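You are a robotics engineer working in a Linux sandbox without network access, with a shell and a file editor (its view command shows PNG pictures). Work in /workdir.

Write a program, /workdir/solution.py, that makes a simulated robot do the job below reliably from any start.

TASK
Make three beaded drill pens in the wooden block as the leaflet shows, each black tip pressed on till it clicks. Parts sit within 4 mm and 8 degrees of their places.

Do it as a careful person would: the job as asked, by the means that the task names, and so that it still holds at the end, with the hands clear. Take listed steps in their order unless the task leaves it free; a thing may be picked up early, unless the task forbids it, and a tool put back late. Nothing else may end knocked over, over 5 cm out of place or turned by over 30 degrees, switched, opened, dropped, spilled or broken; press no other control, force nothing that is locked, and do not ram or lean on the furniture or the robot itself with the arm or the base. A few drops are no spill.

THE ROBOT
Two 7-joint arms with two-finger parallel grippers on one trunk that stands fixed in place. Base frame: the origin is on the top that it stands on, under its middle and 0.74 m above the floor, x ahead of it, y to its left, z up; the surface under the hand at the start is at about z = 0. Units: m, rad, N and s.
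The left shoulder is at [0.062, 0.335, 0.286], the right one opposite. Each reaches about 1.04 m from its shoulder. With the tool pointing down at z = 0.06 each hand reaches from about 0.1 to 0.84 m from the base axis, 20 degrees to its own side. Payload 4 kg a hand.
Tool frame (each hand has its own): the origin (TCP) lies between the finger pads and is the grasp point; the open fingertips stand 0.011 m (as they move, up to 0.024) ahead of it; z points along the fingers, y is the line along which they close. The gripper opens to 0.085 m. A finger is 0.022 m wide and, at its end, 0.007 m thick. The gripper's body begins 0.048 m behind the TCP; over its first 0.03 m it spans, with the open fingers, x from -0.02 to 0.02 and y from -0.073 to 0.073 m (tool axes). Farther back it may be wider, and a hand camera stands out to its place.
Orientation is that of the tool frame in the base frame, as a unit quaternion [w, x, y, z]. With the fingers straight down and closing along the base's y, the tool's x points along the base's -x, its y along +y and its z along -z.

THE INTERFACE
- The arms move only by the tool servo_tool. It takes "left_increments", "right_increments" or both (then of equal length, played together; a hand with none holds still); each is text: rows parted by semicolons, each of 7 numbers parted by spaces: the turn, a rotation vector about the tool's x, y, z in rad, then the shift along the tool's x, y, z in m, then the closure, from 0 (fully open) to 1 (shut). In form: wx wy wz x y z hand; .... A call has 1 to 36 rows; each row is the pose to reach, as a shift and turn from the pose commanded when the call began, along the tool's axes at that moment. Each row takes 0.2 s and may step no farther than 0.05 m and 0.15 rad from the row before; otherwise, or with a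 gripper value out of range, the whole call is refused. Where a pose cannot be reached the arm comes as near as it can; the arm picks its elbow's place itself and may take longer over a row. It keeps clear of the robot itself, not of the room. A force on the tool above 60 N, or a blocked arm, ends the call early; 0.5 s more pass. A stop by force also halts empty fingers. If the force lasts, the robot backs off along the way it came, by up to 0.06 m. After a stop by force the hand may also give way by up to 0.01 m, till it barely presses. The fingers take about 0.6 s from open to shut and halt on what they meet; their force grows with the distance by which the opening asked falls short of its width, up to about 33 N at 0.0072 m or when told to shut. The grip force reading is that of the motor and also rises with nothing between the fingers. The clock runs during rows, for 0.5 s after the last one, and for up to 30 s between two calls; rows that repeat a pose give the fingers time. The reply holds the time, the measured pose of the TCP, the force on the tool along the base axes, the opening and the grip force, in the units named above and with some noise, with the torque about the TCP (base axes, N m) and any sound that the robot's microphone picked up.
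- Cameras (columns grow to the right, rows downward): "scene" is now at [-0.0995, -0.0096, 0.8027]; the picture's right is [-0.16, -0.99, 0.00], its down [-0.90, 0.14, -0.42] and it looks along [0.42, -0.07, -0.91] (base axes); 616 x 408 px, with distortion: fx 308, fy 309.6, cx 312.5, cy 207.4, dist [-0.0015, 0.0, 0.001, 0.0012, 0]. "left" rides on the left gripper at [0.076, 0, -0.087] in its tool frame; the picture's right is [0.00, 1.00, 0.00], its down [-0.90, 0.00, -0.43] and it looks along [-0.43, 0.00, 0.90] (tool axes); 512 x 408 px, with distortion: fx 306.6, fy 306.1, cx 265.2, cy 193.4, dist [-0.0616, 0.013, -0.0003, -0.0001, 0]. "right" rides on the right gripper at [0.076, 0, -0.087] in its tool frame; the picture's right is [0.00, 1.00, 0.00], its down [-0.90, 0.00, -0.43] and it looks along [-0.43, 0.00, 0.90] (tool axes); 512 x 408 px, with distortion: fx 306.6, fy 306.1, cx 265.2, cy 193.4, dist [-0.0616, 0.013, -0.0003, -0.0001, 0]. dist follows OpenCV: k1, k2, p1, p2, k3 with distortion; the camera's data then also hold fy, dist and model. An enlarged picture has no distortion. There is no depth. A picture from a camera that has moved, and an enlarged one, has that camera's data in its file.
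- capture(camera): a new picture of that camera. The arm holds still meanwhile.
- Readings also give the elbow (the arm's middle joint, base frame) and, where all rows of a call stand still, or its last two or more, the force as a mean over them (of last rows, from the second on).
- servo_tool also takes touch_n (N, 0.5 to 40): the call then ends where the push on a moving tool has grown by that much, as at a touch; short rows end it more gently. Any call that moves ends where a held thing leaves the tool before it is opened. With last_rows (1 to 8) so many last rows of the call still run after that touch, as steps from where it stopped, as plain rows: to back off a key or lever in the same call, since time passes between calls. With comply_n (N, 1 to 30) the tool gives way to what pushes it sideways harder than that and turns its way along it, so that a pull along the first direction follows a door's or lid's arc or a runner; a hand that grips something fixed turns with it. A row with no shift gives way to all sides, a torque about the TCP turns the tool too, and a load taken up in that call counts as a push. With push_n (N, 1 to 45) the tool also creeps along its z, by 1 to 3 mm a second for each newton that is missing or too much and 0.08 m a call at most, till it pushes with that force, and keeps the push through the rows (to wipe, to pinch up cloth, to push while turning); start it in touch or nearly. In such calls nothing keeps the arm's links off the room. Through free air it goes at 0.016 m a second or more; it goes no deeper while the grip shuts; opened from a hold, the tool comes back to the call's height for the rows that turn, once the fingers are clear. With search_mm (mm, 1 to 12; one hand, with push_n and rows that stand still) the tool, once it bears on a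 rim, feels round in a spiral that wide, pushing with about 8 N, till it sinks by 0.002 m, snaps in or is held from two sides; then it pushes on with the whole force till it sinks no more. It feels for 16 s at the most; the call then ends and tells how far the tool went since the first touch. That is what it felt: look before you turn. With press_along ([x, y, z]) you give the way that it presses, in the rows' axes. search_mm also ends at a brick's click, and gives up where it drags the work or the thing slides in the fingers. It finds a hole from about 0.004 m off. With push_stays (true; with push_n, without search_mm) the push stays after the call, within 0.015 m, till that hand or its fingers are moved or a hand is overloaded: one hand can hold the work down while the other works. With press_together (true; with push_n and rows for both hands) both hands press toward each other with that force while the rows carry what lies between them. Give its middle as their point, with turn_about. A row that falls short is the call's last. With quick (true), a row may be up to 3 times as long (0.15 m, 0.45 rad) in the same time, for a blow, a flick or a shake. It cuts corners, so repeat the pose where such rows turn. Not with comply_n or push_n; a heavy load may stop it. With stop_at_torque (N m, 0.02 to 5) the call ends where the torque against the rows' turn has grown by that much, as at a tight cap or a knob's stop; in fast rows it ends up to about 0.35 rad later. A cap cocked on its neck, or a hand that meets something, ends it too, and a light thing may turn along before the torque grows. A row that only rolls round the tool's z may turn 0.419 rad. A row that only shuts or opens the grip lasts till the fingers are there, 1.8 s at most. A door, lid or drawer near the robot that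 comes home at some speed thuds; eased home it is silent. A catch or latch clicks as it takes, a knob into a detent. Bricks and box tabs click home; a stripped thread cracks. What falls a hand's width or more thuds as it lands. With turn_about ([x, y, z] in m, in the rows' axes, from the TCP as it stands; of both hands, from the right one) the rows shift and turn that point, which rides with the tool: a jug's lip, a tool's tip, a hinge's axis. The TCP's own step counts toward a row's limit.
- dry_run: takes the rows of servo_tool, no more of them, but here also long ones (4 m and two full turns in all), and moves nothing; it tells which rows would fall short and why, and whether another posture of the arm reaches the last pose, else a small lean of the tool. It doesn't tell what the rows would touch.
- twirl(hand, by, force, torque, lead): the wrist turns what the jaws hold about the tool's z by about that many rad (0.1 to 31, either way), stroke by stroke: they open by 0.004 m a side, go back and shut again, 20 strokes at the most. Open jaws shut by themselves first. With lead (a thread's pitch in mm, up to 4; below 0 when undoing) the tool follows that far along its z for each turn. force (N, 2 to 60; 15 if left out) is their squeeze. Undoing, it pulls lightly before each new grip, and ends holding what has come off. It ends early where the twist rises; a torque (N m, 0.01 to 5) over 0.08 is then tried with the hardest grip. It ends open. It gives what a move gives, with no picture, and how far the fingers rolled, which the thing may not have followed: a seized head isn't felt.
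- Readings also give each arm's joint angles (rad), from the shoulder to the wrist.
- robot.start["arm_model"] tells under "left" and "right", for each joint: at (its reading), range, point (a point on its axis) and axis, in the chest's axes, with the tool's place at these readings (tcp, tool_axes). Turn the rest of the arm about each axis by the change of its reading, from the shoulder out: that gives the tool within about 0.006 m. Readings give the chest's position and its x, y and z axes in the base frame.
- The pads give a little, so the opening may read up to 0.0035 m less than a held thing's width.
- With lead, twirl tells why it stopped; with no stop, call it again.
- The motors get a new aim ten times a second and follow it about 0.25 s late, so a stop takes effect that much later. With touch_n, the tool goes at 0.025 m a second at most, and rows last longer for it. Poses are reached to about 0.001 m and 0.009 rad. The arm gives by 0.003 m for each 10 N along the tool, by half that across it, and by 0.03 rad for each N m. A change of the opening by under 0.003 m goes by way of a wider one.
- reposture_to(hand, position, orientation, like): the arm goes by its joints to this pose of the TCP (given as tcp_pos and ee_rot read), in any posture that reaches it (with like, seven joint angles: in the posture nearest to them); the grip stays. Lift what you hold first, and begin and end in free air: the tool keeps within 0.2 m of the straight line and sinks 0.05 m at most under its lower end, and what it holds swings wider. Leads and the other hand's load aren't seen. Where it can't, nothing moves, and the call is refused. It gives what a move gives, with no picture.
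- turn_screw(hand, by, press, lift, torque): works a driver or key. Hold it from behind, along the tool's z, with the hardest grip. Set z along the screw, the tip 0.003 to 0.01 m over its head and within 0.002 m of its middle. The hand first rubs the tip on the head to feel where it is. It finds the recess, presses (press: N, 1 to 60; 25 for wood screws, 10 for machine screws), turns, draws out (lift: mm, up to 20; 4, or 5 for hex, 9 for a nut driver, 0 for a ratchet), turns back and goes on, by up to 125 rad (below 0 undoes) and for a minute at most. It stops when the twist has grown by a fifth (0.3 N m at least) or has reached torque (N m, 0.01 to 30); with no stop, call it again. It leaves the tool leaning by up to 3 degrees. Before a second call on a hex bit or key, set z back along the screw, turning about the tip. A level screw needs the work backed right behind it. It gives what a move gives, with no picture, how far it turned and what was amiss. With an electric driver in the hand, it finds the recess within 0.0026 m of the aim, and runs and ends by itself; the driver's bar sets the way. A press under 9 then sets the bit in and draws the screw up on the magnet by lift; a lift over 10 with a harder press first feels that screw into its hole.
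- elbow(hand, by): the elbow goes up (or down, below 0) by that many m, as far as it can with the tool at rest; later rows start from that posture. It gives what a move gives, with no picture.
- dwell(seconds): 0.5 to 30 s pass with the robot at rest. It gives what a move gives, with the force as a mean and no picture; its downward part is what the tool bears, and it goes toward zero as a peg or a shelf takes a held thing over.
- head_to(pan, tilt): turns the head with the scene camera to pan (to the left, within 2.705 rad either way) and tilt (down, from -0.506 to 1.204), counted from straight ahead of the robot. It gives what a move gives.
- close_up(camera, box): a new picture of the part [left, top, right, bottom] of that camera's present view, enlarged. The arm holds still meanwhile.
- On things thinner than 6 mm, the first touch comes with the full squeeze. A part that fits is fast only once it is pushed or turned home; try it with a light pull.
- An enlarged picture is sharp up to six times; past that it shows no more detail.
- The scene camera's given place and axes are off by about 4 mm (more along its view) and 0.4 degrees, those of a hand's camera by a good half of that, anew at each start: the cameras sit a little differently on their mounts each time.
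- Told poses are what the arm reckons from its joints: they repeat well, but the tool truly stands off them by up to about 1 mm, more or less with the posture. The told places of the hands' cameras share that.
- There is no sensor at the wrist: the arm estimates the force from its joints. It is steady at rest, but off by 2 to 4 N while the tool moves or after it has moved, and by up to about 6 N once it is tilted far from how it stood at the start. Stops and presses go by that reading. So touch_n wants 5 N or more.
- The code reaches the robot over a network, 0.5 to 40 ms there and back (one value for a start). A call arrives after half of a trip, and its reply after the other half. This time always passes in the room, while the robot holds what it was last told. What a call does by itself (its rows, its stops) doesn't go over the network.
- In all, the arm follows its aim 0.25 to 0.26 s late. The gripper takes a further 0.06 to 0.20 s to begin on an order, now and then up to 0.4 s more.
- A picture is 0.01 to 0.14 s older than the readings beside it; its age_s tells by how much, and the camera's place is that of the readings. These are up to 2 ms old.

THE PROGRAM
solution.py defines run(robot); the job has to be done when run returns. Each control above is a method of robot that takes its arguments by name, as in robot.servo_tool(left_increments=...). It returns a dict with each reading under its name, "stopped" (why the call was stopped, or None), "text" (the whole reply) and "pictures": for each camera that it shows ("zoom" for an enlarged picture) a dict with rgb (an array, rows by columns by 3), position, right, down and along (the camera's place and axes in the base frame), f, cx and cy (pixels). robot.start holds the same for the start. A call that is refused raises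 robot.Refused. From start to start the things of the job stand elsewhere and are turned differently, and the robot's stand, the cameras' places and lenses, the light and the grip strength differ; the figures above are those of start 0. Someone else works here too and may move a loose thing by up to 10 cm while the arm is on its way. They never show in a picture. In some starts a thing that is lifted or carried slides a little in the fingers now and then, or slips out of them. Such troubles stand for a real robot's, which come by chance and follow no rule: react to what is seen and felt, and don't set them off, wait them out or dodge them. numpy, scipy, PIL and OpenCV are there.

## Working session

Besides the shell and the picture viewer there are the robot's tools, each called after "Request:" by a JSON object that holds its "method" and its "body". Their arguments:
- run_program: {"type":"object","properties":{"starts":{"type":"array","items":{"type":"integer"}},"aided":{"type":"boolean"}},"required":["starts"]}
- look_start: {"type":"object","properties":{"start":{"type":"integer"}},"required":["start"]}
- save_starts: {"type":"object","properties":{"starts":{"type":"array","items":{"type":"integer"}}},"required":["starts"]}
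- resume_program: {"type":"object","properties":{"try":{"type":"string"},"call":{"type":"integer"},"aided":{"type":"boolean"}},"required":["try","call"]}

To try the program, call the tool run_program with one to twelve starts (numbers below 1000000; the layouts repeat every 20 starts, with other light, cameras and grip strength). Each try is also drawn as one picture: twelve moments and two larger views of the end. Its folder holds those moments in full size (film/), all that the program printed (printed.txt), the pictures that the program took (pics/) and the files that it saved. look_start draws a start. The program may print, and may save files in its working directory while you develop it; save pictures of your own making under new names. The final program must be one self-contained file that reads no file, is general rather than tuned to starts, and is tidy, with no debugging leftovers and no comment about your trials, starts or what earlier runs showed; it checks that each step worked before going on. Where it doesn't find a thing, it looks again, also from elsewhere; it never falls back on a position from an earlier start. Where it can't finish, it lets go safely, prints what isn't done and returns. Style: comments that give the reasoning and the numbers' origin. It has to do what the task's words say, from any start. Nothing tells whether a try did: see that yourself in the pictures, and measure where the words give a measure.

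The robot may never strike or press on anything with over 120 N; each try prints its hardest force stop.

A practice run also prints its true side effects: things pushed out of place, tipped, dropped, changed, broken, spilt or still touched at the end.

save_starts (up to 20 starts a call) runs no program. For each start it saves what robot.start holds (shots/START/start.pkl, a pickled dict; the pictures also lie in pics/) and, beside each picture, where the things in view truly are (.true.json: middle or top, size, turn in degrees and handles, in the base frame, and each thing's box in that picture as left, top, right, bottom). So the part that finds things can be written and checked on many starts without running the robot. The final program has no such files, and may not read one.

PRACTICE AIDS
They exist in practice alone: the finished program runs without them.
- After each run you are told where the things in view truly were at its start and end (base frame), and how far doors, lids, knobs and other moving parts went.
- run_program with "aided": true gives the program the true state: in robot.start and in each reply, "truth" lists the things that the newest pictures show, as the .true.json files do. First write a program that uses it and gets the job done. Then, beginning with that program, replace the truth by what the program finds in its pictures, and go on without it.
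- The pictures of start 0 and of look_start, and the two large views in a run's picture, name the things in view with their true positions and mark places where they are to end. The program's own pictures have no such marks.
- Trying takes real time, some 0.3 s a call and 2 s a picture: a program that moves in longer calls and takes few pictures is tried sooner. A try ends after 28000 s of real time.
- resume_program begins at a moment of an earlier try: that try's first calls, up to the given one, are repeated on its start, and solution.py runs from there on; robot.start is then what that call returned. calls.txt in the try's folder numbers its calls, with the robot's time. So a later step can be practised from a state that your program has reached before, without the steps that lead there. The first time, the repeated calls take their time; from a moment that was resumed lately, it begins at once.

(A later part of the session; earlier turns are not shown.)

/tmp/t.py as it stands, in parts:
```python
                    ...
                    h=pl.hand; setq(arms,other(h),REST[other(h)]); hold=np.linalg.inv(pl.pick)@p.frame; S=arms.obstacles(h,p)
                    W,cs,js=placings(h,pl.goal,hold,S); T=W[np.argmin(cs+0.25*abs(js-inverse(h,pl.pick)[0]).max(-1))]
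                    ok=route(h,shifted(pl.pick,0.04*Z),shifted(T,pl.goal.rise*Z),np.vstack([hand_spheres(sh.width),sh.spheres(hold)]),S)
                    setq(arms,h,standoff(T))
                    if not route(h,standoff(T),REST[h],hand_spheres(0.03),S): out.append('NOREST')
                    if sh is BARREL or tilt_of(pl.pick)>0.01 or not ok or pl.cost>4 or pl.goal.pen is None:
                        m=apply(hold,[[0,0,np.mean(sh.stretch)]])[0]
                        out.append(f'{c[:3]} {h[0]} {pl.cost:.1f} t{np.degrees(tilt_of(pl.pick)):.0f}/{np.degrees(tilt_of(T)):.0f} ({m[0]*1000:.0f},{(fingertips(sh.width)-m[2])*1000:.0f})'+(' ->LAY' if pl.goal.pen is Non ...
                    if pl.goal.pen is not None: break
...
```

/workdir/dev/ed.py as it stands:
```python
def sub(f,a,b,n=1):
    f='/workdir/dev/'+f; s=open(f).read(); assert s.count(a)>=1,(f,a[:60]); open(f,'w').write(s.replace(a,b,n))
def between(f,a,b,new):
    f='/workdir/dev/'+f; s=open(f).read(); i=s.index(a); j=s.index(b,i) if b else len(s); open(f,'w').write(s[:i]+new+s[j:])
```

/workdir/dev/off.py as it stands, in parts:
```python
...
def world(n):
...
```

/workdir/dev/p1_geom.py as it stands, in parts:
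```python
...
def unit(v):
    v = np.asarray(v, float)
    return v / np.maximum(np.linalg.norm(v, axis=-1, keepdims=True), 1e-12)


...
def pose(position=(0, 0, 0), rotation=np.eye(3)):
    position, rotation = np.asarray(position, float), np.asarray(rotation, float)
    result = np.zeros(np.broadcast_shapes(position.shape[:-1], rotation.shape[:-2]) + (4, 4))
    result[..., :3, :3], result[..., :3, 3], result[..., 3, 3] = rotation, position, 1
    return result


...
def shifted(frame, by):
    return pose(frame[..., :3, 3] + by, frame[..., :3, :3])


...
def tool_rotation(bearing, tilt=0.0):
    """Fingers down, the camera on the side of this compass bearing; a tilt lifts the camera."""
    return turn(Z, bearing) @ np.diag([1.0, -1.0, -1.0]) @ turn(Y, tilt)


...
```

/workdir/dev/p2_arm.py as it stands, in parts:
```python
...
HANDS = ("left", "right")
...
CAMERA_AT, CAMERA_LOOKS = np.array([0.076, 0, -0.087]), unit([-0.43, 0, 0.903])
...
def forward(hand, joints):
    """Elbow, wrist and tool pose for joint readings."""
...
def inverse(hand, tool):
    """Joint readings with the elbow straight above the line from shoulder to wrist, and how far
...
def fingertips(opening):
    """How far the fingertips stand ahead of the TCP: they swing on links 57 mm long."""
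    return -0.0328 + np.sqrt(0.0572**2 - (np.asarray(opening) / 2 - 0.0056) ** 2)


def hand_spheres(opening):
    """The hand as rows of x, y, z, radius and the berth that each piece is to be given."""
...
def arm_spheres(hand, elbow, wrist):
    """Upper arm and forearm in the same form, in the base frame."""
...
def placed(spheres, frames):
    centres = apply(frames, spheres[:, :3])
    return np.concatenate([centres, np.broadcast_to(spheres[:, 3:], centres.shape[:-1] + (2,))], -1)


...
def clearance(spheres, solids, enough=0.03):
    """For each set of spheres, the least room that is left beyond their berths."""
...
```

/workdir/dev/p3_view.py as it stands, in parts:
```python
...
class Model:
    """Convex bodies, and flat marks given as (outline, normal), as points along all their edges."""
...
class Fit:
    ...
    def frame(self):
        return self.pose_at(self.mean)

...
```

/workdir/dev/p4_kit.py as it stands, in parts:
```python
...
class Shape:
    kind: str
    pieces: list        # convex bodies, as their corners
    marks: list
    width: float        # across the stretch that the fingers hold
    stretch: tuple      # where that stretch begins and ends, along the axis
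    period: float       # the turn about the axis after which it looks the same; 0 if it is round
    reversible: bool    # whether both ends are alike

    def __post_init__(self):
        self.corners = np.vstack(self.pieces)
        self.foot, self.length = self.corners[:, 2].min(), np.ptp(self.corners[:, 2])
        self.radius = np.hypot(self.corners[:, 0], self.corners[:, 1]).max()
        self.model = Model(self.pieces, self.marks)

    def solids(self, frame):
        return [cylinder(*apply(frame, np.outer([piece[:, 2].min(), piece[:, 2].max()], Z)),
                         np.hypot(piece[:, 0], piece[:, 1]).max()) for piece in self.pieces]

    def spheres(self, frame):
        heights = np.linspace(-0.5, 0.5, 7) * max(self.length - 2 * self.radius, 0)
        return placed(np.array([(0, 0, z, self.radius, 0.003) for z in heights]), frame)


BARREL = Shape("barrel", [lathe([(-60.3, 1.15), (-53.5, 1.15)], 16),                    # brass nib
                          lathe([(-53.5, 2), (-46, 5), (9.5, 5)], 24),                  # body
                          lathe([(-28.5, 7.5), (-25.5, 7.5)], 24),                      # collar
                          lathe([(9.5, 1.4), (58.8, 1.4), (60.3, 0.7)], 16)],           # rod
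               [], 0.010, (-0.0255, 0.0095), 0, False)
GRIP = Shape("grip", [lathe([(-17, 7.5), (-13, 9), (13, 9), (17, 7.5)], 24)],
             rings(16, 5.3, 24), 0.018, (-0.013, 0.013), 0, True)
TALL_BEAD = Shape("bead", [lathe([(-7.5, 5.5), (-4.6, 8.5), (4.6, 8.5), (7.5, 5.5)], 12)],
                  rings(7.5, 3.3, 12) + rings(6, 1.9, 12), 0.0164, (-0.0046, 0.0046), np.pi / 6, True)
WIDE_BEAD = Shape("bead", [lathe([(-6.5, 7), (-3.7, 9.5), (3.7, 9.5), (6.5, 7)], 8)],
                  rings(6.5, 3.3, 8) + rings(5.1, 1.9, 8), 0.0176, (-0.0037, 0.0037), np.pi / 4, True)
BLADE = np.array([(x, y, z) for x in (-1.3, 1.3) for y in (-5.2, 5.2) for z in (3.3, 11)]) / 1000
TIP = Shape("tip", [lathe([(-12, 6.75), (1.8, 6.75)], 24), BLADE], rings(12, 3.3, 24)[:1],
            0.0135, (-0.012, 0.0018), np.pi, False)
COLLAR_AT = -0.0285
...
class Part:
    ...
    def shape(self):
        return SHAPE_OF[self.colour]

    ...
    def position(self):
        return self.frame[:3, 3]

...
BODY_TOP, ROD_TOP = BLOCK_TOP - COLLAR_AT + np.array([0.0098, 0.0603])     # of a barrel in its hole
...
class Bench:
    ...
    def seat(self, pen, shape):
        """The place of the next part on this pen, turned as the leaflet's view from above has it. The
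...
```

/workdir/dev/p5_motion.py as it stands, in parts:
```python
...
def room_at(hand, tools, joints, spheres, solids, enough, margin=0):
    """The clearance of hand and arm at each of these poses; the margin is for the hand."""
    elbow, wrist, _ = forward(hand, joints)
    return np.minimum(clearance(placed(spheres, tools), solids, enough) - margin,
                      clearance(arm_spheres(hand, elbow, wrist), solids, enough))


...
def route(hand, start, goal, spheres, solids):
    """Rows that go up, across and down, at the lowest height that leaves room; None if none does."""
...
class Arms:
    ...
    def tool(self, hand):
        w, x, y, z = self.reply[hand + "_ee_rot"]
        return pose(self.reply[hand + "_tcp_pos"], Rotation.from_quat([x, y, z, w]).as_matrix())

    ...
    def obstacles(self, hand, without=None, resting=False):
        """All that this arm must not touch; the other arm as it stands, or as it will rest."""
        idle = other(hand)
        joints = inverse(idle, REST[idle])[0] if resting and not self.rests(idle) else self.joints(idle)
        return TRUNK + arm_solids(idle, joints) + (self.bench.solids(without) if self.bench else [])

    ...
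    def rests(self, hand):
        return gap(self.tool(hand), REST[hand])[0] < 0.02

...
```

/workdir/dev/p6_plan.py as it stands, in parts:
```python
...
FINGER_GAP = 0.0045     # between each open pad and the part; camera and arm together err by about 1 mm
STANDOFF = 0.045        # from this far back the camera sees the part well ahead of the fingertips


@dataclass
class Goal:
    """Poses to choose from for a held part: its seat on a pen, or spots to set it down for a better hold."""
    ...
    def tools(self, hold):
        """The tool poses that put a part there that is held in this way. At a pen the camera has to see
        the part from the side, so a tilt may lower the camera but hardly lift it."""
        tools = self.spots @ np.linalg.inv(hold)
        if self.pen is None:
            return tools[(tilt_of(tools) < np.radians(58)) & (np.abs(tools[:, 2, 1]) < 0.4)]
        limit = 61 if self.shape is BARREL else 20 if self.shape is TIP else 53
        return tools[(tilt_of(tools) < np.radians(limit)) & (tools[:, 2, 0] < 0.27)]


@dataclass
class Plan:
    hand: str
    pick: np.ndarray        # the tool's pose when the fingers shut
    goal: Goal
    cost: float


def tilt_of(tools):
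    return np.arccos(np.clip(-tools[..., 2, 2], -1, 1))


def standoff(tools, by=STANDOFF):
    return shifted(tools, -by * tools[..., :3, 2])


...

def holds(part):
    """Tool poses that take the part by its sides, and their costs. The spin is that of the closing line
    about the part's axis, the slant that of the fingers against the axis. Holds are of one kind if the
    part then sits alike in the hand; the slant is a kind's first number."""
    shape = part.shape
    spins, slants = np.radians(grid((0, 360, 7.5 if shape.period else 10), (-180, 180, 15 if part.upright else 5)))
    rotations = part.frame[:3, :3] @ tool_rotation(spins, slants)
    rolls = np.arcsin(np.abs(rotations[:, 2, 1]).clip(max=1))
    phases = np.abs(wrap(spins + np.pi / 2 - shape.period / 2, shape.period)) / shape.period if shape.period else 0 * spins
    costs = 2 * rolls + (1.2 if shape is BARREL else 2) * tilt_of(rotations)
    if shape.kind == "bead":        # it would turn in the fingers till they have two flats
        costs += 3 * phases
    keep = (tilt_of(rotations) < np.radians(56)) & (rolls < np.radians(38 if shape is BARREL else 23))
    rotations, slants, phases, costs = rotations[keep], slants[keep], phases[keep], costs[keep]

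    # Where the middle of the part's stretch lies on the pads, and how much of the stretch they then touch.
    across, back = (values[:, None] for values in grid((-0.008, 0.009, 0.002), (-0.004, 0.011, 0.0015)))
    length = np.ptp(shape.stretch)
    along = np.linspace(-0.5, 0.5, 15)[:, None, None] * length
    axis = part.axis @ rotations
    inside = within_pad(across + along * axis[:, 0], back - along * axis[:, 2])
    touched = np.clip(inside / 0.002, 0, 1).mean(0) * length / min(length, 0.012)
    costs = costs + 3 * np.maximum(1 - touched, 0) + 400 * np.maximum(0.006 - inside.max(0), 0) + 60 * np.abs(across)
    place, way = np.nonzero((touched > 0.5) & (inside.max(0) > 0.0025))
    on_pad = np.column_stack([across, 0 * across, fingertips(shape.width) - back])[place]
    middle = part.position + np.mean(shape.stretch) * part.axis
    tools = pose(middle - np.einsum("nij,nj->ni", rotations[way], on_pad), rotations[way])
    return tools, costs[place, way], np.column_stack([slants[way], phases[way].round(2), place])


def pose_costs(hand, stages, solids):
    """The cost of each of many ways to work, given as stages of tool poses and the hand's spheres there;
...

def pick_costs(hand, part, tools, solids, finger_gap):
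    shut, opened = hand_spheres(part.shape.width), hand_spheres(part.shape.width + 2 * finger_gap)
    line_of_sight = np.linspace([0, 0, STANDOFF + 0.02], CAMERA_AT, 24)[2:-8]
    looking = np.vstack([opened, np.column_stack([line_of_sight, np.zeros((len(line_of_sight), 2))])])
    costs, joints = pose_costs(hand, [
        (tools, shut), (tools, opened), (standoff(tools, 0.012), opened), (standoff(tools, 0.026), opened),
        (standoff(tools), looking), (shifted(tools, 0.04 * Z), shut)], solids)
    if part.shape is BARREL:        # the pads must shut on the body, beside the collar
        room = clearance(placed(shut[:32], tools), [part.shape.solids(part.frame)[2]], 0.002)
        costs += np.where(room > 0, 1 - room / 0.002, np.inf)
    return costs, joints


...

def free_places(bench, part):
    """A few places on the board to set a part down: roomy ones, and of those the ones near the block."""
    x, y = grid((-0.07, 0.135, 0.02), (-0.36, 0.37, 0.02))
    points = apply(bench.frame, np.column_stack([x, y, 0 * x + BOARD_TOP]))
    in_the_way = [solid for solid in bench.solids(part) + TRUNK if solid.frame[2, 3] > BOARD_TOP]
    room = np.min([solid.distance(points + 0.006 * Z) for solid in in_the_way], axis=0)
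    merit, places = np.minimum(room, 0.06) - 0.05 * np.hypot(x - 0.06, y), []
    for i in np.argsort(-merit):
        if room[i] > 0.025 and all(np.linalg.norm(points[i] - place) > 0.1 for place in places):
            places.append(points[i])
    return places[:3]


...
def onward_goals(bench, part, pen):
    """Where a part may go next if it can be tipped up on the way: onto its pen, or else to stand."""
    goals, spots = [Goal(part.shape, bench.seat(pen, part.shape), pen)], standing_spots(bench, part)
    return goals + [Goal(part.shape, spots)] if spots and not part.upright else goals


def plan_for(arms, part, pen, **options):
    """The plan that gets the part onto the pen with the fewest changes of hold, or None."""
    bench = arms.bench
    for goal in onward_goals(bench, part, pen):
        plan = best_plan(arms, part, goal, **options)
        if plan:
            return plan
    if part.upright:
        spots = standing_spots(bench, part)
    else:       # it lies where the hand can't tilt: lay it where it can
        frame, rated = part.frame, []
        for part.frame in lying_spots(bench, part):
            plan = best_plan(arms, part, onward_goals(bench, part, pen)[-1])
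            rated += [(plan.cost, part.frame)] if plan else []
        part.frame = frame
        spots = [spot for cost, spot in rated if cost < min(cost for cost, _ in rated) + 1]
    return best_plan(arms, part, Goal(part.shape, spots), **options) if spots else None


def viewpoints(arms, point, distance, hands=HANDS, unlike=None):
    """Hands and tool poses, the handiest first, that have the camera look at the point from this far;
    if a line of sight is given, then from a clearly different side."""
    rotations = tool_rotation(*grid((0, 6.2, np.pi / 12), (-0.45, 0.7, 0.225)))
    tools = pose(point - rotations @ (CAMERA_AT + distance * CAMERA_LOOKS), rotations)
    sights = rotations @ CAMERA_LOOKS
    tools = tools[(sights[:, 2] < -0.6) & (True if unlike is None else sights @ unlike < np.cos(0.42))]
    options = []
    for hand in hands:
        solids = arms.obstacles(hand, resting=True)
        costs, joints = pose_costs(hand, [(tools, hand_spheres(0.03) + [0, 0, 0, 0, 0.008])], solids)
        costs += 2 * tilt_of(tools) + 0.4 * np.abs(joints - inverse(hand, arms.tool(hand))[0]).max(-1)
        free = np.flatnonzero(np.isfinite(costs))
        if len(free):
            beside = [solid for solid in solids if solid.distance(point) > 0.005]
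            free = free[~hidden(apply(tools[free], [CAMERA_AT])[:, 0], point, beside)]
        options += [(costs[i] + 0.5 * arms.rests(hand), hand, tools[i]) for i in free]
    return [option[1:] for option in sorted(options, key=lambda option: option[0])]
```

```bash
cd /workdir && python - <<'E'
exec(open('dev/ed.py').read())
f='p4_kit.py'
sub(f,'''    width: float        # across the stretch that the fingers hold
    stretch: tuple      # where that stretch begins and ends, along the axis
''','''    stretches: list     # where the fingers may hold it: width, and from where to where along the axis
''')
sub(f,"        self.model = Model(self.pieces, self.marks)","        self.width = max(width for width, _, _ in self.stretches)\n        self.model = Model(self.pieces, self.marks)")
sub(f,"[], 0.010, (-0.0255, 0.0095), 0, False)","[], [(0.0028, 0.0095, 0.058), (0.010, -0.0255, 0.0095)], 0, False)")
sub(f,"0.018, (-0.013, 0.013), 0","[(0.018, -0.013, 0.013)], 0")
sub(f,"0.0164, (-0.0046, 0.0046),","[(0.0164, -0.0046, 0.0046)],")
sub(f,"0.0176, (-0.0037, 0.0037),","[(0.0176, -0.0037, 0.0037)],")
sub(f,"0.0135, (-0.012, 0.0018),","[(0.0135, -0.012, 0.0018)],")
f='p6_plan.py'
between(f,'''        """The tool poses that put a part there''','@dataclass\nclass Plan','''        """The tool poses that put a part there that is held in this way. At a pen the camera has to see
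        the part from the side, and a tip has to be pressed along the fingers."""
        tools = self.spots @ np.linalg.inv(hold)
        if self.pen is None:
            return tools[(tilt_of(tools) < np.radians(58)) & (np.abs(tools[:, 2, 1]) < 0.4)]
        sight = tools[:, 2, :3] @ unit(0.02 * Z - CAMERA_AT)
        return tools[(tilt_of(tools) < np.radians(20 if self.shape is TIP else 92)) & (sight > -0.945) & (sight < 0.1)]


''')
sub(f,"    goal: Goal\n    cost","    width: float            # of what they shut on\n    goal: Goal\n    cost")
sub(f,"def holds(part):","def holds(part, stretch):")
sub(f,"    shape = part.shape\n    spins","    shape, (width, low, high) = part.shape, stretch\n    spins")
sub(f,"    length = np.ptp(shape.stretch)\n","    length = high - low\n")
sub(f,"fingertips(shape.width) - back","fingertips(width) - back")
sub(f,"np.mean(shape.stretch) * part.axis","(low + high) / 2 * part.axis")
sub(f,"(1.2 if shape is BARREL else 2) * tilt_of","2 * tilt_of")
sub(f,"np.radians(38 if shape is BARREL else 23)","np.radians(23)")
between(f,"def pick_costs(","def free_places",'''def pick_costs(hand, part, tools, width, solids, finger_gap):
    shut, opened = hand_spheres(width), hand_spheres(width + 2 * finger_gap)
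    line_of_sight = np.linspace([0, 0, STANDOFF + 0.02], CAMERA_AT, 24)[2:-8]
    looking = np.vstack([opened, np.column_stack([line_of_sight, np.zeros((len(line_of_sight), 2))])])
    thicker = [solid for solid in part.shape.solids(part.frame) if solid.half[0] > width / 2 + 0.002]
    return pose_costs(hand, [
        (tools, shut), (tools, opened), (standoff(tools, 0.012), opened), (standoff(tools, 0.026), opened),
        (standoff(tools), looking), (shifted(tools, 0.04 * Z), opened)], solids + thicker)


def placings(hand, goal, hold, width, solids):
    """The tool poses for putting down a part that is held in this way, with their costs and joints."""
    tools, shut, opened = goal.tools(hold), hand_spheres(width), hand_spheres(width + 2 * RELEASE_GAP)
    costs, joints = pose_costs(hand, [(tools, opened), (standoff(tools, 0.02), opened), (standoff(tools), opened)] + [
        (shifted(tools, share * goal.rise * Z), shut) for share in (0, 0.2, 0.6, 1)], solids)
    return tools, costs + 1.5 * tilt_of(tools), joints


def best_plan(arms, part, stretch, goal, hands=HANDS, finger_gap=FINGER_GAP, inertia=0.25):
    """The cheapest hold that also lets the part be brought to its goal, or None. Holds are tried in the
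    order of the least that they can cost, so the search can stop soon after the first that works."""
    (tools, own_costs, kinds), width = holds(part, stretch), stretch[0]
    in_hand, bounds = np.linalg.inv(tools) @ part.frame, own_costs.copy()
    for slant, first in zip(*np.unique(kinds[:, 0], return_index=True)):
        bounds[kinds[:, 0] == slant] += 1.5 * tilt_of(goal.tools(in_hand[first])).min(initial=np.inf)
    if goal.pen is not None and part.shape is not BARREL:       # the rod must stay clear of the palm
        rod = in_hand[:, :3, 3] - np.sign(in_hand[:, 2:3, 2]) * in_hand[:, :3, 2] * (ROD_TOP - goal.spots[0, 2, 3])
        bounds[(rod[:, 2] < -0.044) & (np.abs(rod[:, 0]) < 0.025)] = np.inf
    order = np.argsort(bounds)[:np.isfinite(bounds).sum()]
    solids = {hand: arms.obstacles(hand, part, resting=True) for hand in hands}
    best, onward, failures = Plan(None, None, width, goal, 100), {}, Counter()
    for batch in np.split(order, range(400, len(order), 400)):
        if not len(batch) or bounds[batch[0]] > best.cost - 1:
            break
        options = []
        for hand in hands:
            costs, joints = pick_costs(hand, part, tools[batch], width, solids[hand], finger_gap)
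            costs += inertia * np.abs(joints - inverse(hand, arms.tool(hand))[0]).max(-1) + 0.4 * arms.rests(hand)
            options += zip(costs + bounds[batch], costs + own_costs[batch], [hand] * len(batch), batch, joints)
        for bound, cost, hand, i, joints in sorted(options, key=lambda option: option[0]):
            if bound > best.cost - 0.3:
                break
            if failures[hand, kinds[i, 0]] > 12:
                continue
            kind = (hand, *kinds[i])
            if kind not in onward:
                onward[kind] = placings(hand, goal, in_hand[i], width, solids[hand])
                failures[hand, kinds[i, 0]] += not np.isfinite(onward[kind][1]).any()
            places, costs, joints_there = onward[kind]
            costs = cost + costs + 0.25 * np.abs(joints_there - joints).max(-1)
            if costs.min(initial=np.inf) < best.cost - 0.2:
                spheres = hand_spheres(0.03)
                if (route(hand, arms.tool(hand), standoff(tools[i]), spheres, solids[hand]) and
                        route(hand, shifted(tools[i], 0.04 * Z), shifted(places[costs.argmin()], goal.rise * Z),
                              spheres, solids[hand])):
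                    best = Plan(hand, tools[i], width, goal, costs.min())
                else:
                    failures[hand, kinds[i, 0]] += 3
    return best if best.hand else None


def first_plan(arms, part, goals, **options):
    """The plan for the first of the goals that has one, and by the first stretch that has one."""
    plans = (best_plan(arms, part, stretch, goal, **options) for goal in goals for stretch in part.shape.stretches)
    return next(filter(None, plans), None)


''')
sub(f,"STANDOFF = ","RELEASE_GAP = 0.0035    # the same when it is let go\nSTANDOFF = ")
sub(f,'''    for goal in onward_goals(bench, part, pen):
        plan = best_plan(arms, part, goal, **options)
        if plan:
            return plan
''','''    plan = first_plan(arms, part, onward_goals(bench, part, pen), **options)
    if plan:
        return plan
''')
sub(f,"best_plan(arms, part, onward_goals(bench, part, pen)[-1])","first_plan(arms, part, onward_goals(bench, part, pen))")
sub(f,"best_plan(arms, part, Goal(part.shape, spots), **options)","first_plan(arms, part, [Goal(part.shape, spots)], **options)")
s=open('/tmp/t.py').read()
s=s.replace("pl.goal,hold,S)","pl.goal,hold,pl.width,S)").replace("np.mean(sh.stretch)","np.mean([q for q in sh.stretches if q[0]==pl.width][0][1:])").replace("sh.width","pl.width").replace("t{np.degrees(tilt_of(pl.pick))","{\"w%.0f \"%(pl.width*1000) if sh is BARREL else \"\"}t{np.degrees(tilt_of(pl.pick))").replace("tilt_of(pl.pick)>0.01 or","tilt_of(pl.pick)>0.3 or tilt_of(T)>0.3 or").replace("pl.cost>4","pl.cost>5")
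open('/tmp/t.py','w').write(s)
E
cp /tmp/t.py dev/tplan.py
cat > dev/tp.sh <<'E'
(OMP_NUM_THREADS=1 timeout 500 python /workdir/dev/tplan.py 0 1 2 3 4 5 6 7 8 9 > /tmp/o1 2>&1 &  OMP_NUM_THREADS=1 timeout 500 python /workdir/dev/tplan.py 10 11 12 13 14 15 16 17 18 19 > /tmp/o2 2>&1; wait); cat /tmp/o1 /tmp/o2
E
sh dev/tp.sh
```

```text
0 8s sil r 3.9 w3 t30/60 (-0,5); sil r 3.9 w3 t31/60 (0,5); sil r 5.1 w3 t36/60 (0,5)
1 9s sil r 4.3 w3 t30/60 (-4,10); sil r 3.5 w3 t30/60 (0,5); sil r 4.0 w3 t31/60 (0,5); lil l 5.7 t18/60 (-2,7); whi r 4.3 t30/30 (6,2)
2 21s sil r 10.8 w10 t36/60 (-8,3); sil r 2.0 w3 t10/5 (-0,9) ->LAY 5s; sil r 4.0 w3 t33/60 (-0,5); sil r 2.8 w3 t21/7 (0,10) ->LAY 7s; sil r 4.1 w3 t33/60 (-0,5)
3 37s sil r 4.0 w3 t30/60 (-0,5); sil r 3.4 w3 t30/60 (-0,5); sil r 4.0 w3 t31/60 (0,5); lil r 2.9 t26/7 (0,4) ->LAY 24s; lil l 6.8 t40/50 (0,1); pur l 9.8 t30/60 (-4,2)
4 17s sil r 4.6 w3 t22/70 (-2,9); sil r 10.7 w10 t36/60 (-8,4); sil r 1.1 w3 t10/5 (0,7) ->LAY 7s; sil r 4.0 w3 t33/60 (-0,5); pur l 7.8 t55/35 (-6,2)
5 12s sil r 3.9 w3 t30/60 (-0,5); sil r 3.9 w3 t31/60 (0,5); sil r 5.1 w3 t36/60 (0,5); red r 3.7 t30/30 (6,4); tea l 7.0 t11/50 (8,2); blu l 9.1 t50/40 (-4,2)
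6 18s sil r 10.7 w10 t36/60 (-8,3); sil r 1.9 w3 t10/5 (-0,9) ->LAY 4s; sil r 4.0 w3 t33/60 (-0,5); sil r 2.8 w3 t21/7 (0,10) ->LAY 7s; sil r 4.1 w3 t33/60 (-0,5)
7 7s sil r 4.3 w3 t30/60 (-0,10); sil r 5.1 w3 t36/60 (0,5); sil r 10.7 w10 t36/60 (-8,3)
8 7s sil r 3.9 w3 t30/60 (-0,5); sil r 3.9 w3 t31/60 (0,5); sil r 5.1 w3 t36/60 (0,5); lil r 6.4 t29/60 (-4,3)
9 7s sil r 3.9 w3 t30/60 (-0,5); sil r 3.9 w3 t31/60 (0,5); sil r 5.1 w3 t36/60 (0,5); lil l 7.6 t12/60 (-6,5)
10 11s sil r 3.9 w3 t30/60 (-0,5); sil r 3.9 w3 t31/60 (0,5); sil r 5.1 w3 t36/60 (0,5); red l 9.0 t45/45 (8,2)
11 8s sil r 4.0 w3 t20/70 (-0,10); sil r 5.4 w3 t32/65 (-0,5); sil r 10.7 w10 t36/60 (-8,4)
12 22s sil r 5.9 w3 t25/75 (0,9) NOROUTE; sil r 1.9 w3 t10/5 (-0,10) ->LAY 6s; sil r 4.4 w3 t29/65 (-0,9); sil r 2.6 w3 t20/10 (0,6) ->LAY 6s; sil r 5.1 w3 t32/65 (-0,5); lil l 6.7 t55/60 (-4,5); tea r 7.6 t35/55 (6,3)
13 71s sil r 4.6 w3 t10/80 (0,10); sil r 10.8 w10 t36/60 (-8,4); sil r 1.1 w3 t10/5 (0,7) ->LAY 10s; sil r 4.0 w3 t33/60 (-0,5); lil l 4.2 t42/0 (0,4) ->LAY 21s; lil r 5.6 t35/55 (-0,0); pur r 4.3 t30/30 (6,4); blu r 2.2 t0/0 (2,3) ->LAY 24s; blu r 7.7 t50/40 (-4,2) 3s
14 16s sil r 4.4 w3 t10/80 (0,10); sil r 10.8 w10 t36/60 (-8,3); sil r 1.1 w3 t10/5 (0,7) ->LAY 8s; sil r 4.0 w3 t33/60 (-0,5)
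15 19s sil r 10.7 w10 t36/60 (-8,3); sil r 1.9 w3 t10/5 (-0,9) ->LAY 3s; sil r 4.0 w3 t33/60 (-0,5); sil r 2.7 w3 t21/7 (0,10) ->LAY 7s; sil r 4.1 w3 t33/60 (-0,5)
16 8s sil r 3.9 w3 t30/60 (-0,5); sil r 3.9 w3 t31/60 (0,5); sil r 5.1 w3 t36/60 (0,5); gre r 7.2 t30/30 (8,4); whi r 5.9 t30/30 (8,3)
17 11s sil r 3.9 w3 t30/60 (-0,5); sil r 3.9 w3 t31/60 (0,5); sil r 5.1 w3 t36/60 (0,5); lil r 5.8 t51/60 (-2,7); tea l 5.0 t30/30 (6,2); pin r 6.3 t30/30 (8,4)
18 23s sil r 5.0 w3 t31/60 (2,3); sil r 0.3 w3 t0/0 (0,8) ->LAY 6s; sil r 8.8 w10 t31/60 (-8,3); sil r 1.9 w3 t10/5 (-0,6) ->LAY 8s; sil r 4.1 w3 t33/60 (-0,9)
19 15s sil r 4.4 w3 t10/80 (0,10); sil r 10.8 w10 t36/60 (-8,4); sil r 1.1 w3 t10/5 (0,7) ->LAY 6s; sil r 4.0 w3 t33/60 (-0,5); red r 3.6 t0/45 (6,3)
```

```bash
cd /workdir && cat > /tmp/u.py <<'E'
exec(open('/workdir/dev/off.py').read())
for n in (0,2,13):
  arms=world(n); b=arms.bench; print(b.frame[:3,3])
  p=min([p for p in b.loose if p.colour=='silver'],key=lambda p:p.position[1])
  for t in (0,0.25):
    T=pose(p.position-0.033*X,tool_rotation(np.pi,-t)); T=standoff(T,0.016); hold=np.linalg.inv(T)@p.frame
    for h in HANDS:
        S=arms.obstacles(h,p,resting=True)
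        print(h,t,'pick',pick_costs(h,p,T[None],0.0028,S,FINGER_GAP)[0],inverse(h,T)[1])
        g=Goal(BARREL,b.seat(0,BARREL),0); W,c,j=placings(h,g,hold,0.0028,S)
        for w,cc,jj in zip(W,c,j):
            sp=inverse(h,w)[1]
            if sp>-0.1: print('   dir',w[:3,2].round(2),'c %.1f spare %.2f'%(cc,sp),jj.round(1),'room hand %.3f'%clearance(placed(hand_spheres(0.01),w[None]),S)[0],'arm %.3f'%clearance(arm_spheres(h,*forward(h,jj[None])[:2]),S)[0]) if n==0 or np.isfinite(cc) else None
E
OMP_NUM_THREADS=1 timeout 500 python /tmp/u.py 2>&1 | cut -c1-200
```

```text
[ 0.315 -0.005  0.   ]
left 0 pick [inf] -0.10314895081197392
   dir [-0. -1.  0.] c inf spare -0.01 [-0.2  1.3  0.   2.3 -1.4  1.5 -2.7] room hand 0.013 arm 0.000
   dir [ 0.26 -0.97  0.  ] c inf spare -0.04 [-0.3  1.5  0.   2.5 -1.6  1.6 -2.3] room hand 0.011 arm 0.008
   dir [ 0.97 -0.26  0.  ] c inf spare -0.00 [ 1.9  1.5 -0.   2.5  1.5  1.5  2.4] room hand 0.030 arm -0.065
   dir [ 1. -0.  0.] c inf spare -0.09 [ 1.8  1.3 -0.   2.3  1.3  1.5  2.7] room hand -0.017 arm -0.065
right 0 pick [0.] 0.43697499056117517
   dir [ 0.87 -0.5   0.  ] c inf spare -0.07 [ 1.6  1.3 -0.   1.3  1.1  1.8 -2.7] room hand 0.029 arm -0.003
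   dir [0.87 0.5  0.  ] c inf spare 0.08 [ 1.7  1.4 -0.   2.4  1.9  1.8  2.6] room hand -0.004 arm -0.045
   dir [0. 1. 0.] c inf spare -0.02 [ 0.2  1.3 -0.   2.3 -1.8  1.7 -2.7] room hand -0.005 arm 0.030
   dir [-0.87  0.5   0.  ] c inf spare -0.01 [ 0.4  1.4 -0.   1.2 -1.   1.9  2.7] room hand -0.025 arm -0.065
left 0.25 pick [inf] -0.14385582446922562
right 0.25 pick [0.] 0.34004666738786704
   dir [ 0.69 -0.69 -0.25] c inf spare 0.07 [ 1.5  1.2 -0.   1.1  0.8  1.8 -2.6] room hand -0.005 arm -0.056
   dir [ 0.84 -0.48 -0.25] c inf spare -0.03 [ 1.6  1.1 -0.   1.4  1.   1.6 -2.7] room hand 0.030 arm 0.001
   dir [ 0.84  0.48 -0.25] c inf spare -0.06 [ 1.6  1.1 -0.   2.5  2.1  1.5  2.7] room hand 0.030 arm -0.013
   dir [-0.84  0.48 -0.25] c inf spare 0.02 [ 0.4  1.2 -0.   1.3 -0.9  1.7  2.6] room hand 0.019 arm -0.019
   dir [-0.94  0.25 -0.25] c inf spare -0.01 [ 0.5  1.3 -0.   1.  -0.8  1.9  2.6] room hand -0.001 arm -0.043
[0.265 0.145 0.   ]
left 0 pick [inf] -0.4375926535897934
right 0 pick [inf] 0.6027882686164743
left 0.25 pick [inf] -0.6715926535897934
right 0.25 pick [inf] 0.6837511748375421
[0.315 0.095 0.   ]
left 0 pick [inf] -0.2262335714857437
right 0 pick [0.] 0.673942843526279
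left 0.25 pick [inf] -0.3823550629888177
right 0.25 pick [inf] 0.5727569601460436
   dir [-0.69  0.69 -0.25] c 2.6 spare 0.04 [ 0.5  1.1 -0.   1.4 -1.2  1.5  2.6] room hand 0.030 arm 0.030
```

```bash
cd /workdir && python - <<'E'
exec(open('dev/ed.py').read())
f='p6_plan.py'
between(f,"    order = np.argsort(bounds)","        for bound, cost, hand, i, joints in",'''    solids = {hand: arms.obstacles(hand, part, resting=True) for hand in hands}
    queues = {hand: within_reach(hand, tools, bounds, solids[hand]) for hand in hands}
    best, onward, failures = Plan(None, None, width, goal, 100), {}, Counter()
    while True:
        options = []
        for hand, queue in queues.items():
            hopeless = [slant for (whose, slant), count in failures.items() if whose == hand and count > 12]
            batch, queues[hand] = np.split(
                queue[(bounds[queue] < best.cost - 1) & ~np.isin(kinds[queue, 0], hopeless)], [400])
            costs, joints = pick_costs(hand, part, tools[batch], width, solids[hand], finger_gap)
            costs += inertia * np.abs(joints - inverse(hand, arms.tool(hand))[0]).max(-1) + 0.4 * arms.rests(hand)
            options += zip(costs + bounds[batch], costs + own_costs[batch], [hand] * len(batch), batch, joints)
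        if not options:
            return best if best.hand else None
''')
sub(f,"    return best if best.hand else None\n\n\ndef first_plan","\n\ndef first_plan")
sub(f,"def best_plan(",'''def within_reach(hand, tools, bounds, solids):
    """The holds that are worth a closer test, the cheapest first. Those of one rotation lie within 12 mm
    of each other, so one of them tells whether the arm and the bulk of the hand have room."""
    order = np.argsort(bounds)[:np.isfinite(bounds).sum()]
    _, first, alike = np.unique(tools[order, :3, :3].reshape(-1, 9) @ np.sqrt(np.arange(2, 11)),
                                return_index=True, return_inverse=True)
    spheres, samples = hand_spheres(0.02), tools[order[first]]
    joints, spare = inverse(hand, samples)
    room = room_at(hand, samples, joints, spheres[spheres[:, 3] > 0.02], solids, 0)
    return order[((spare > -0.05) & (room > -0.012))[alike]]


def best_plan(''')
between(f,"def plan_for(","def viewpoints(",'''def plan_for(arms, part, pen, **options):
    """The plan that gets the part onto the pen, by way of another resting place if that is safer; or None."""
    bench = arms.bench
    direct = first_plan(arms, part, onward_goals(bench, part, pen), **options)
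    if direct and direct.cost < TIGHT:
        return direct
    frame, rated = part.frame, []
    for part.frame in (standing_spots if part.upright else lying_spots)(bench, part):
        plan = first_plan(arms, part, onward_goals(bench, part, pen))
        rated += [(plan.cost, part.frame)] if plan and plan.cost < (direct.cost - 2 if direct else np.inf) else []
    part.frame = frame
    spots = [spot for cost, spot in rated if cost < min(cost for cost, _ in rated) + 1]
    detour = first_plan(arms, part, [Goal(part.shape, spots)], **options) if spots else None
    return min(filter(None, (direct, detour)), key=lambda plan: plan.cost, default=None)


''')
sub(f,"STANDOFF = ","TIGHT = 8.5             # a plan of this cost holds by a pad's corner and has hardly a millimetre of room\nSTANDOFF = ")
E
sh dev/tp.sh | sed 's/sil r [345]\.[0-9] w3 t3[0-9]\/60 ([-0-9,]*)/S/g'
```

```text
0 5s S; S; S
1 7s S; S; S; lil l 5.3 t18/60 (-2,5); whi r 4.3 t30/30 (6,2)
2 18s sil r 1.5 w3 t0/0 (0,8) ->LAY; sil r 4.5 w3 t27/65 (0,9); sil r 2.6 w3 t10/5 (-0,9) ->LAY 4s; S; sil r 2.9 w3 t20/10 (-0,10) ->LAY 5s; S
3 50s S; S; S; lil r 2.9 t26/7 (0,4) ->LAY 18s; lil l 6.8 t40/50 (0,1); pur l 9.8 t30/60 (-4,2) 21s
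4 25s sil r 4.6 w3 t22/70 (-2,9); sil r 0.3 w3 t0/0 (0,10) ->LAY 6s; S; sil r 1.8 w3 t10/5 (-0,6) ->LAY 6s; S; pur l 7.8 t55/35 (-6,2)
5 31s S; S; S; red r 3.7 t30/30 (6,4); tea l 7.0 t11/50 (8,2); blu l 9.1 t50/40 (-4,2) 21s
6 24s sil r 1.5 w3 t0/0 (0,8) ->LAY 4s; S; sil r 2.1 w3 t10/5 (-0,9) ->LAY 6s; S; sil r 2.9 w3 t20/10 (-0,10) ->LAY 6s; S
7 17s S; S; sil r 0.4 w3 t0/0 (0,10) ->LAY 8s; S
8 10s S; S; S; lil r 6.4 t29/60 (-4,3)
9 9s S; S; S; lil l 7.6 t12/60 (-6,5)
10 9s S; S; S; red l 9.0 t45/45 (8,2) ->LAY
11 16s sil r 4.0 w3 t20/70 (-0,10); sil r 5.4 w3 t32/65 (-0,5); sil r 0.4 w3 t0/0 (0,10) ->LAY 8s; S
12 18s sil r 5.9 w3 t25/75 (0,9) NOROUTE; sil r 1.9 w3 t10/5 (-0,10) ->LAY 4s; sil r 4.4 w3 t29/65 (-0,9); sil r 2.6 w3 t20/10 (0,6) ->LAY 4s; sil r 5.1 w3 t32/65 (-0,5); lil l 6.5 t55/60 (-4,5); tea r 7.6 t35/55 (6,3)
13 64s sil r 4.6 w3 t10/80 (0,10); sil r 0.4 w3 t0/0 (0,10) ->LAY 4s; sil r 4.3 w3 t18/75 (0,5); sil r 2.8 w3 t11/7 (-0,10) ->LAY 8s; sil r 6.1 w3 t29/65 (-0,9); lil l 4.1 t34/11 (-0,2) ->LAY 15s; lil r 6.6 t30/60 (2,1); pur r 4.3 t30/30 (6,4); blu r 2.2 t0/0 (2,3) ->LAY 22s; blu r 7.7 t50/40 (-4,2)
14 21s sil r 4.4 w3 t10/80 (0,10); sil r 0.4 w3 t0/0 (0,10) ->LAY 6s; sil r 4.3 w3 t18/75 (0,5); sil r 2.0 w3 t11/7 (-0,10) ->LAY 7s; S
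15 26s sil r 1.5 w3 t0/0 (0,8) ->LAY; sil r 4.6 w3 t22/70 (0,10); sil r 2.5 w3 t18/16 (0,8) ->LAY 5s; sil r 5.8 w3 t25/70 (-2,10); sil r 3.0 w3 t25/16 (-0,7) ->LAY 6s; S
16 10s S; S; S; gre r 7.2 t30/30 (8,4); whi r 5.8 t30/30 (8,2)
17 12s S; S; S; lil r 5.8 t51/60 (-2,7); tea r 5.1 t30/30 (6,2); pin r 6.0 t30/30 (8,4)
18 25s S; sil r 1.0 w3 t0/0 (0,8) ->LAY 7s; sil r 4.7 w3 t40/55 (-0,5); sil r 2.0 w3 t10/5 (-0,9) ->LAY 9s; S
19 23s sil r 4.4 w3 t10/80 (0,10); sil r 0.4 w3 t0/0 (0,10) ->LAY 5s; sil r 4.3 w3 t18/75 (0,5); sil r 2.8 w3 t11/7 (-0,10) ->LAY 8s; S; red r 3.6 t0/45 (6,3)
```

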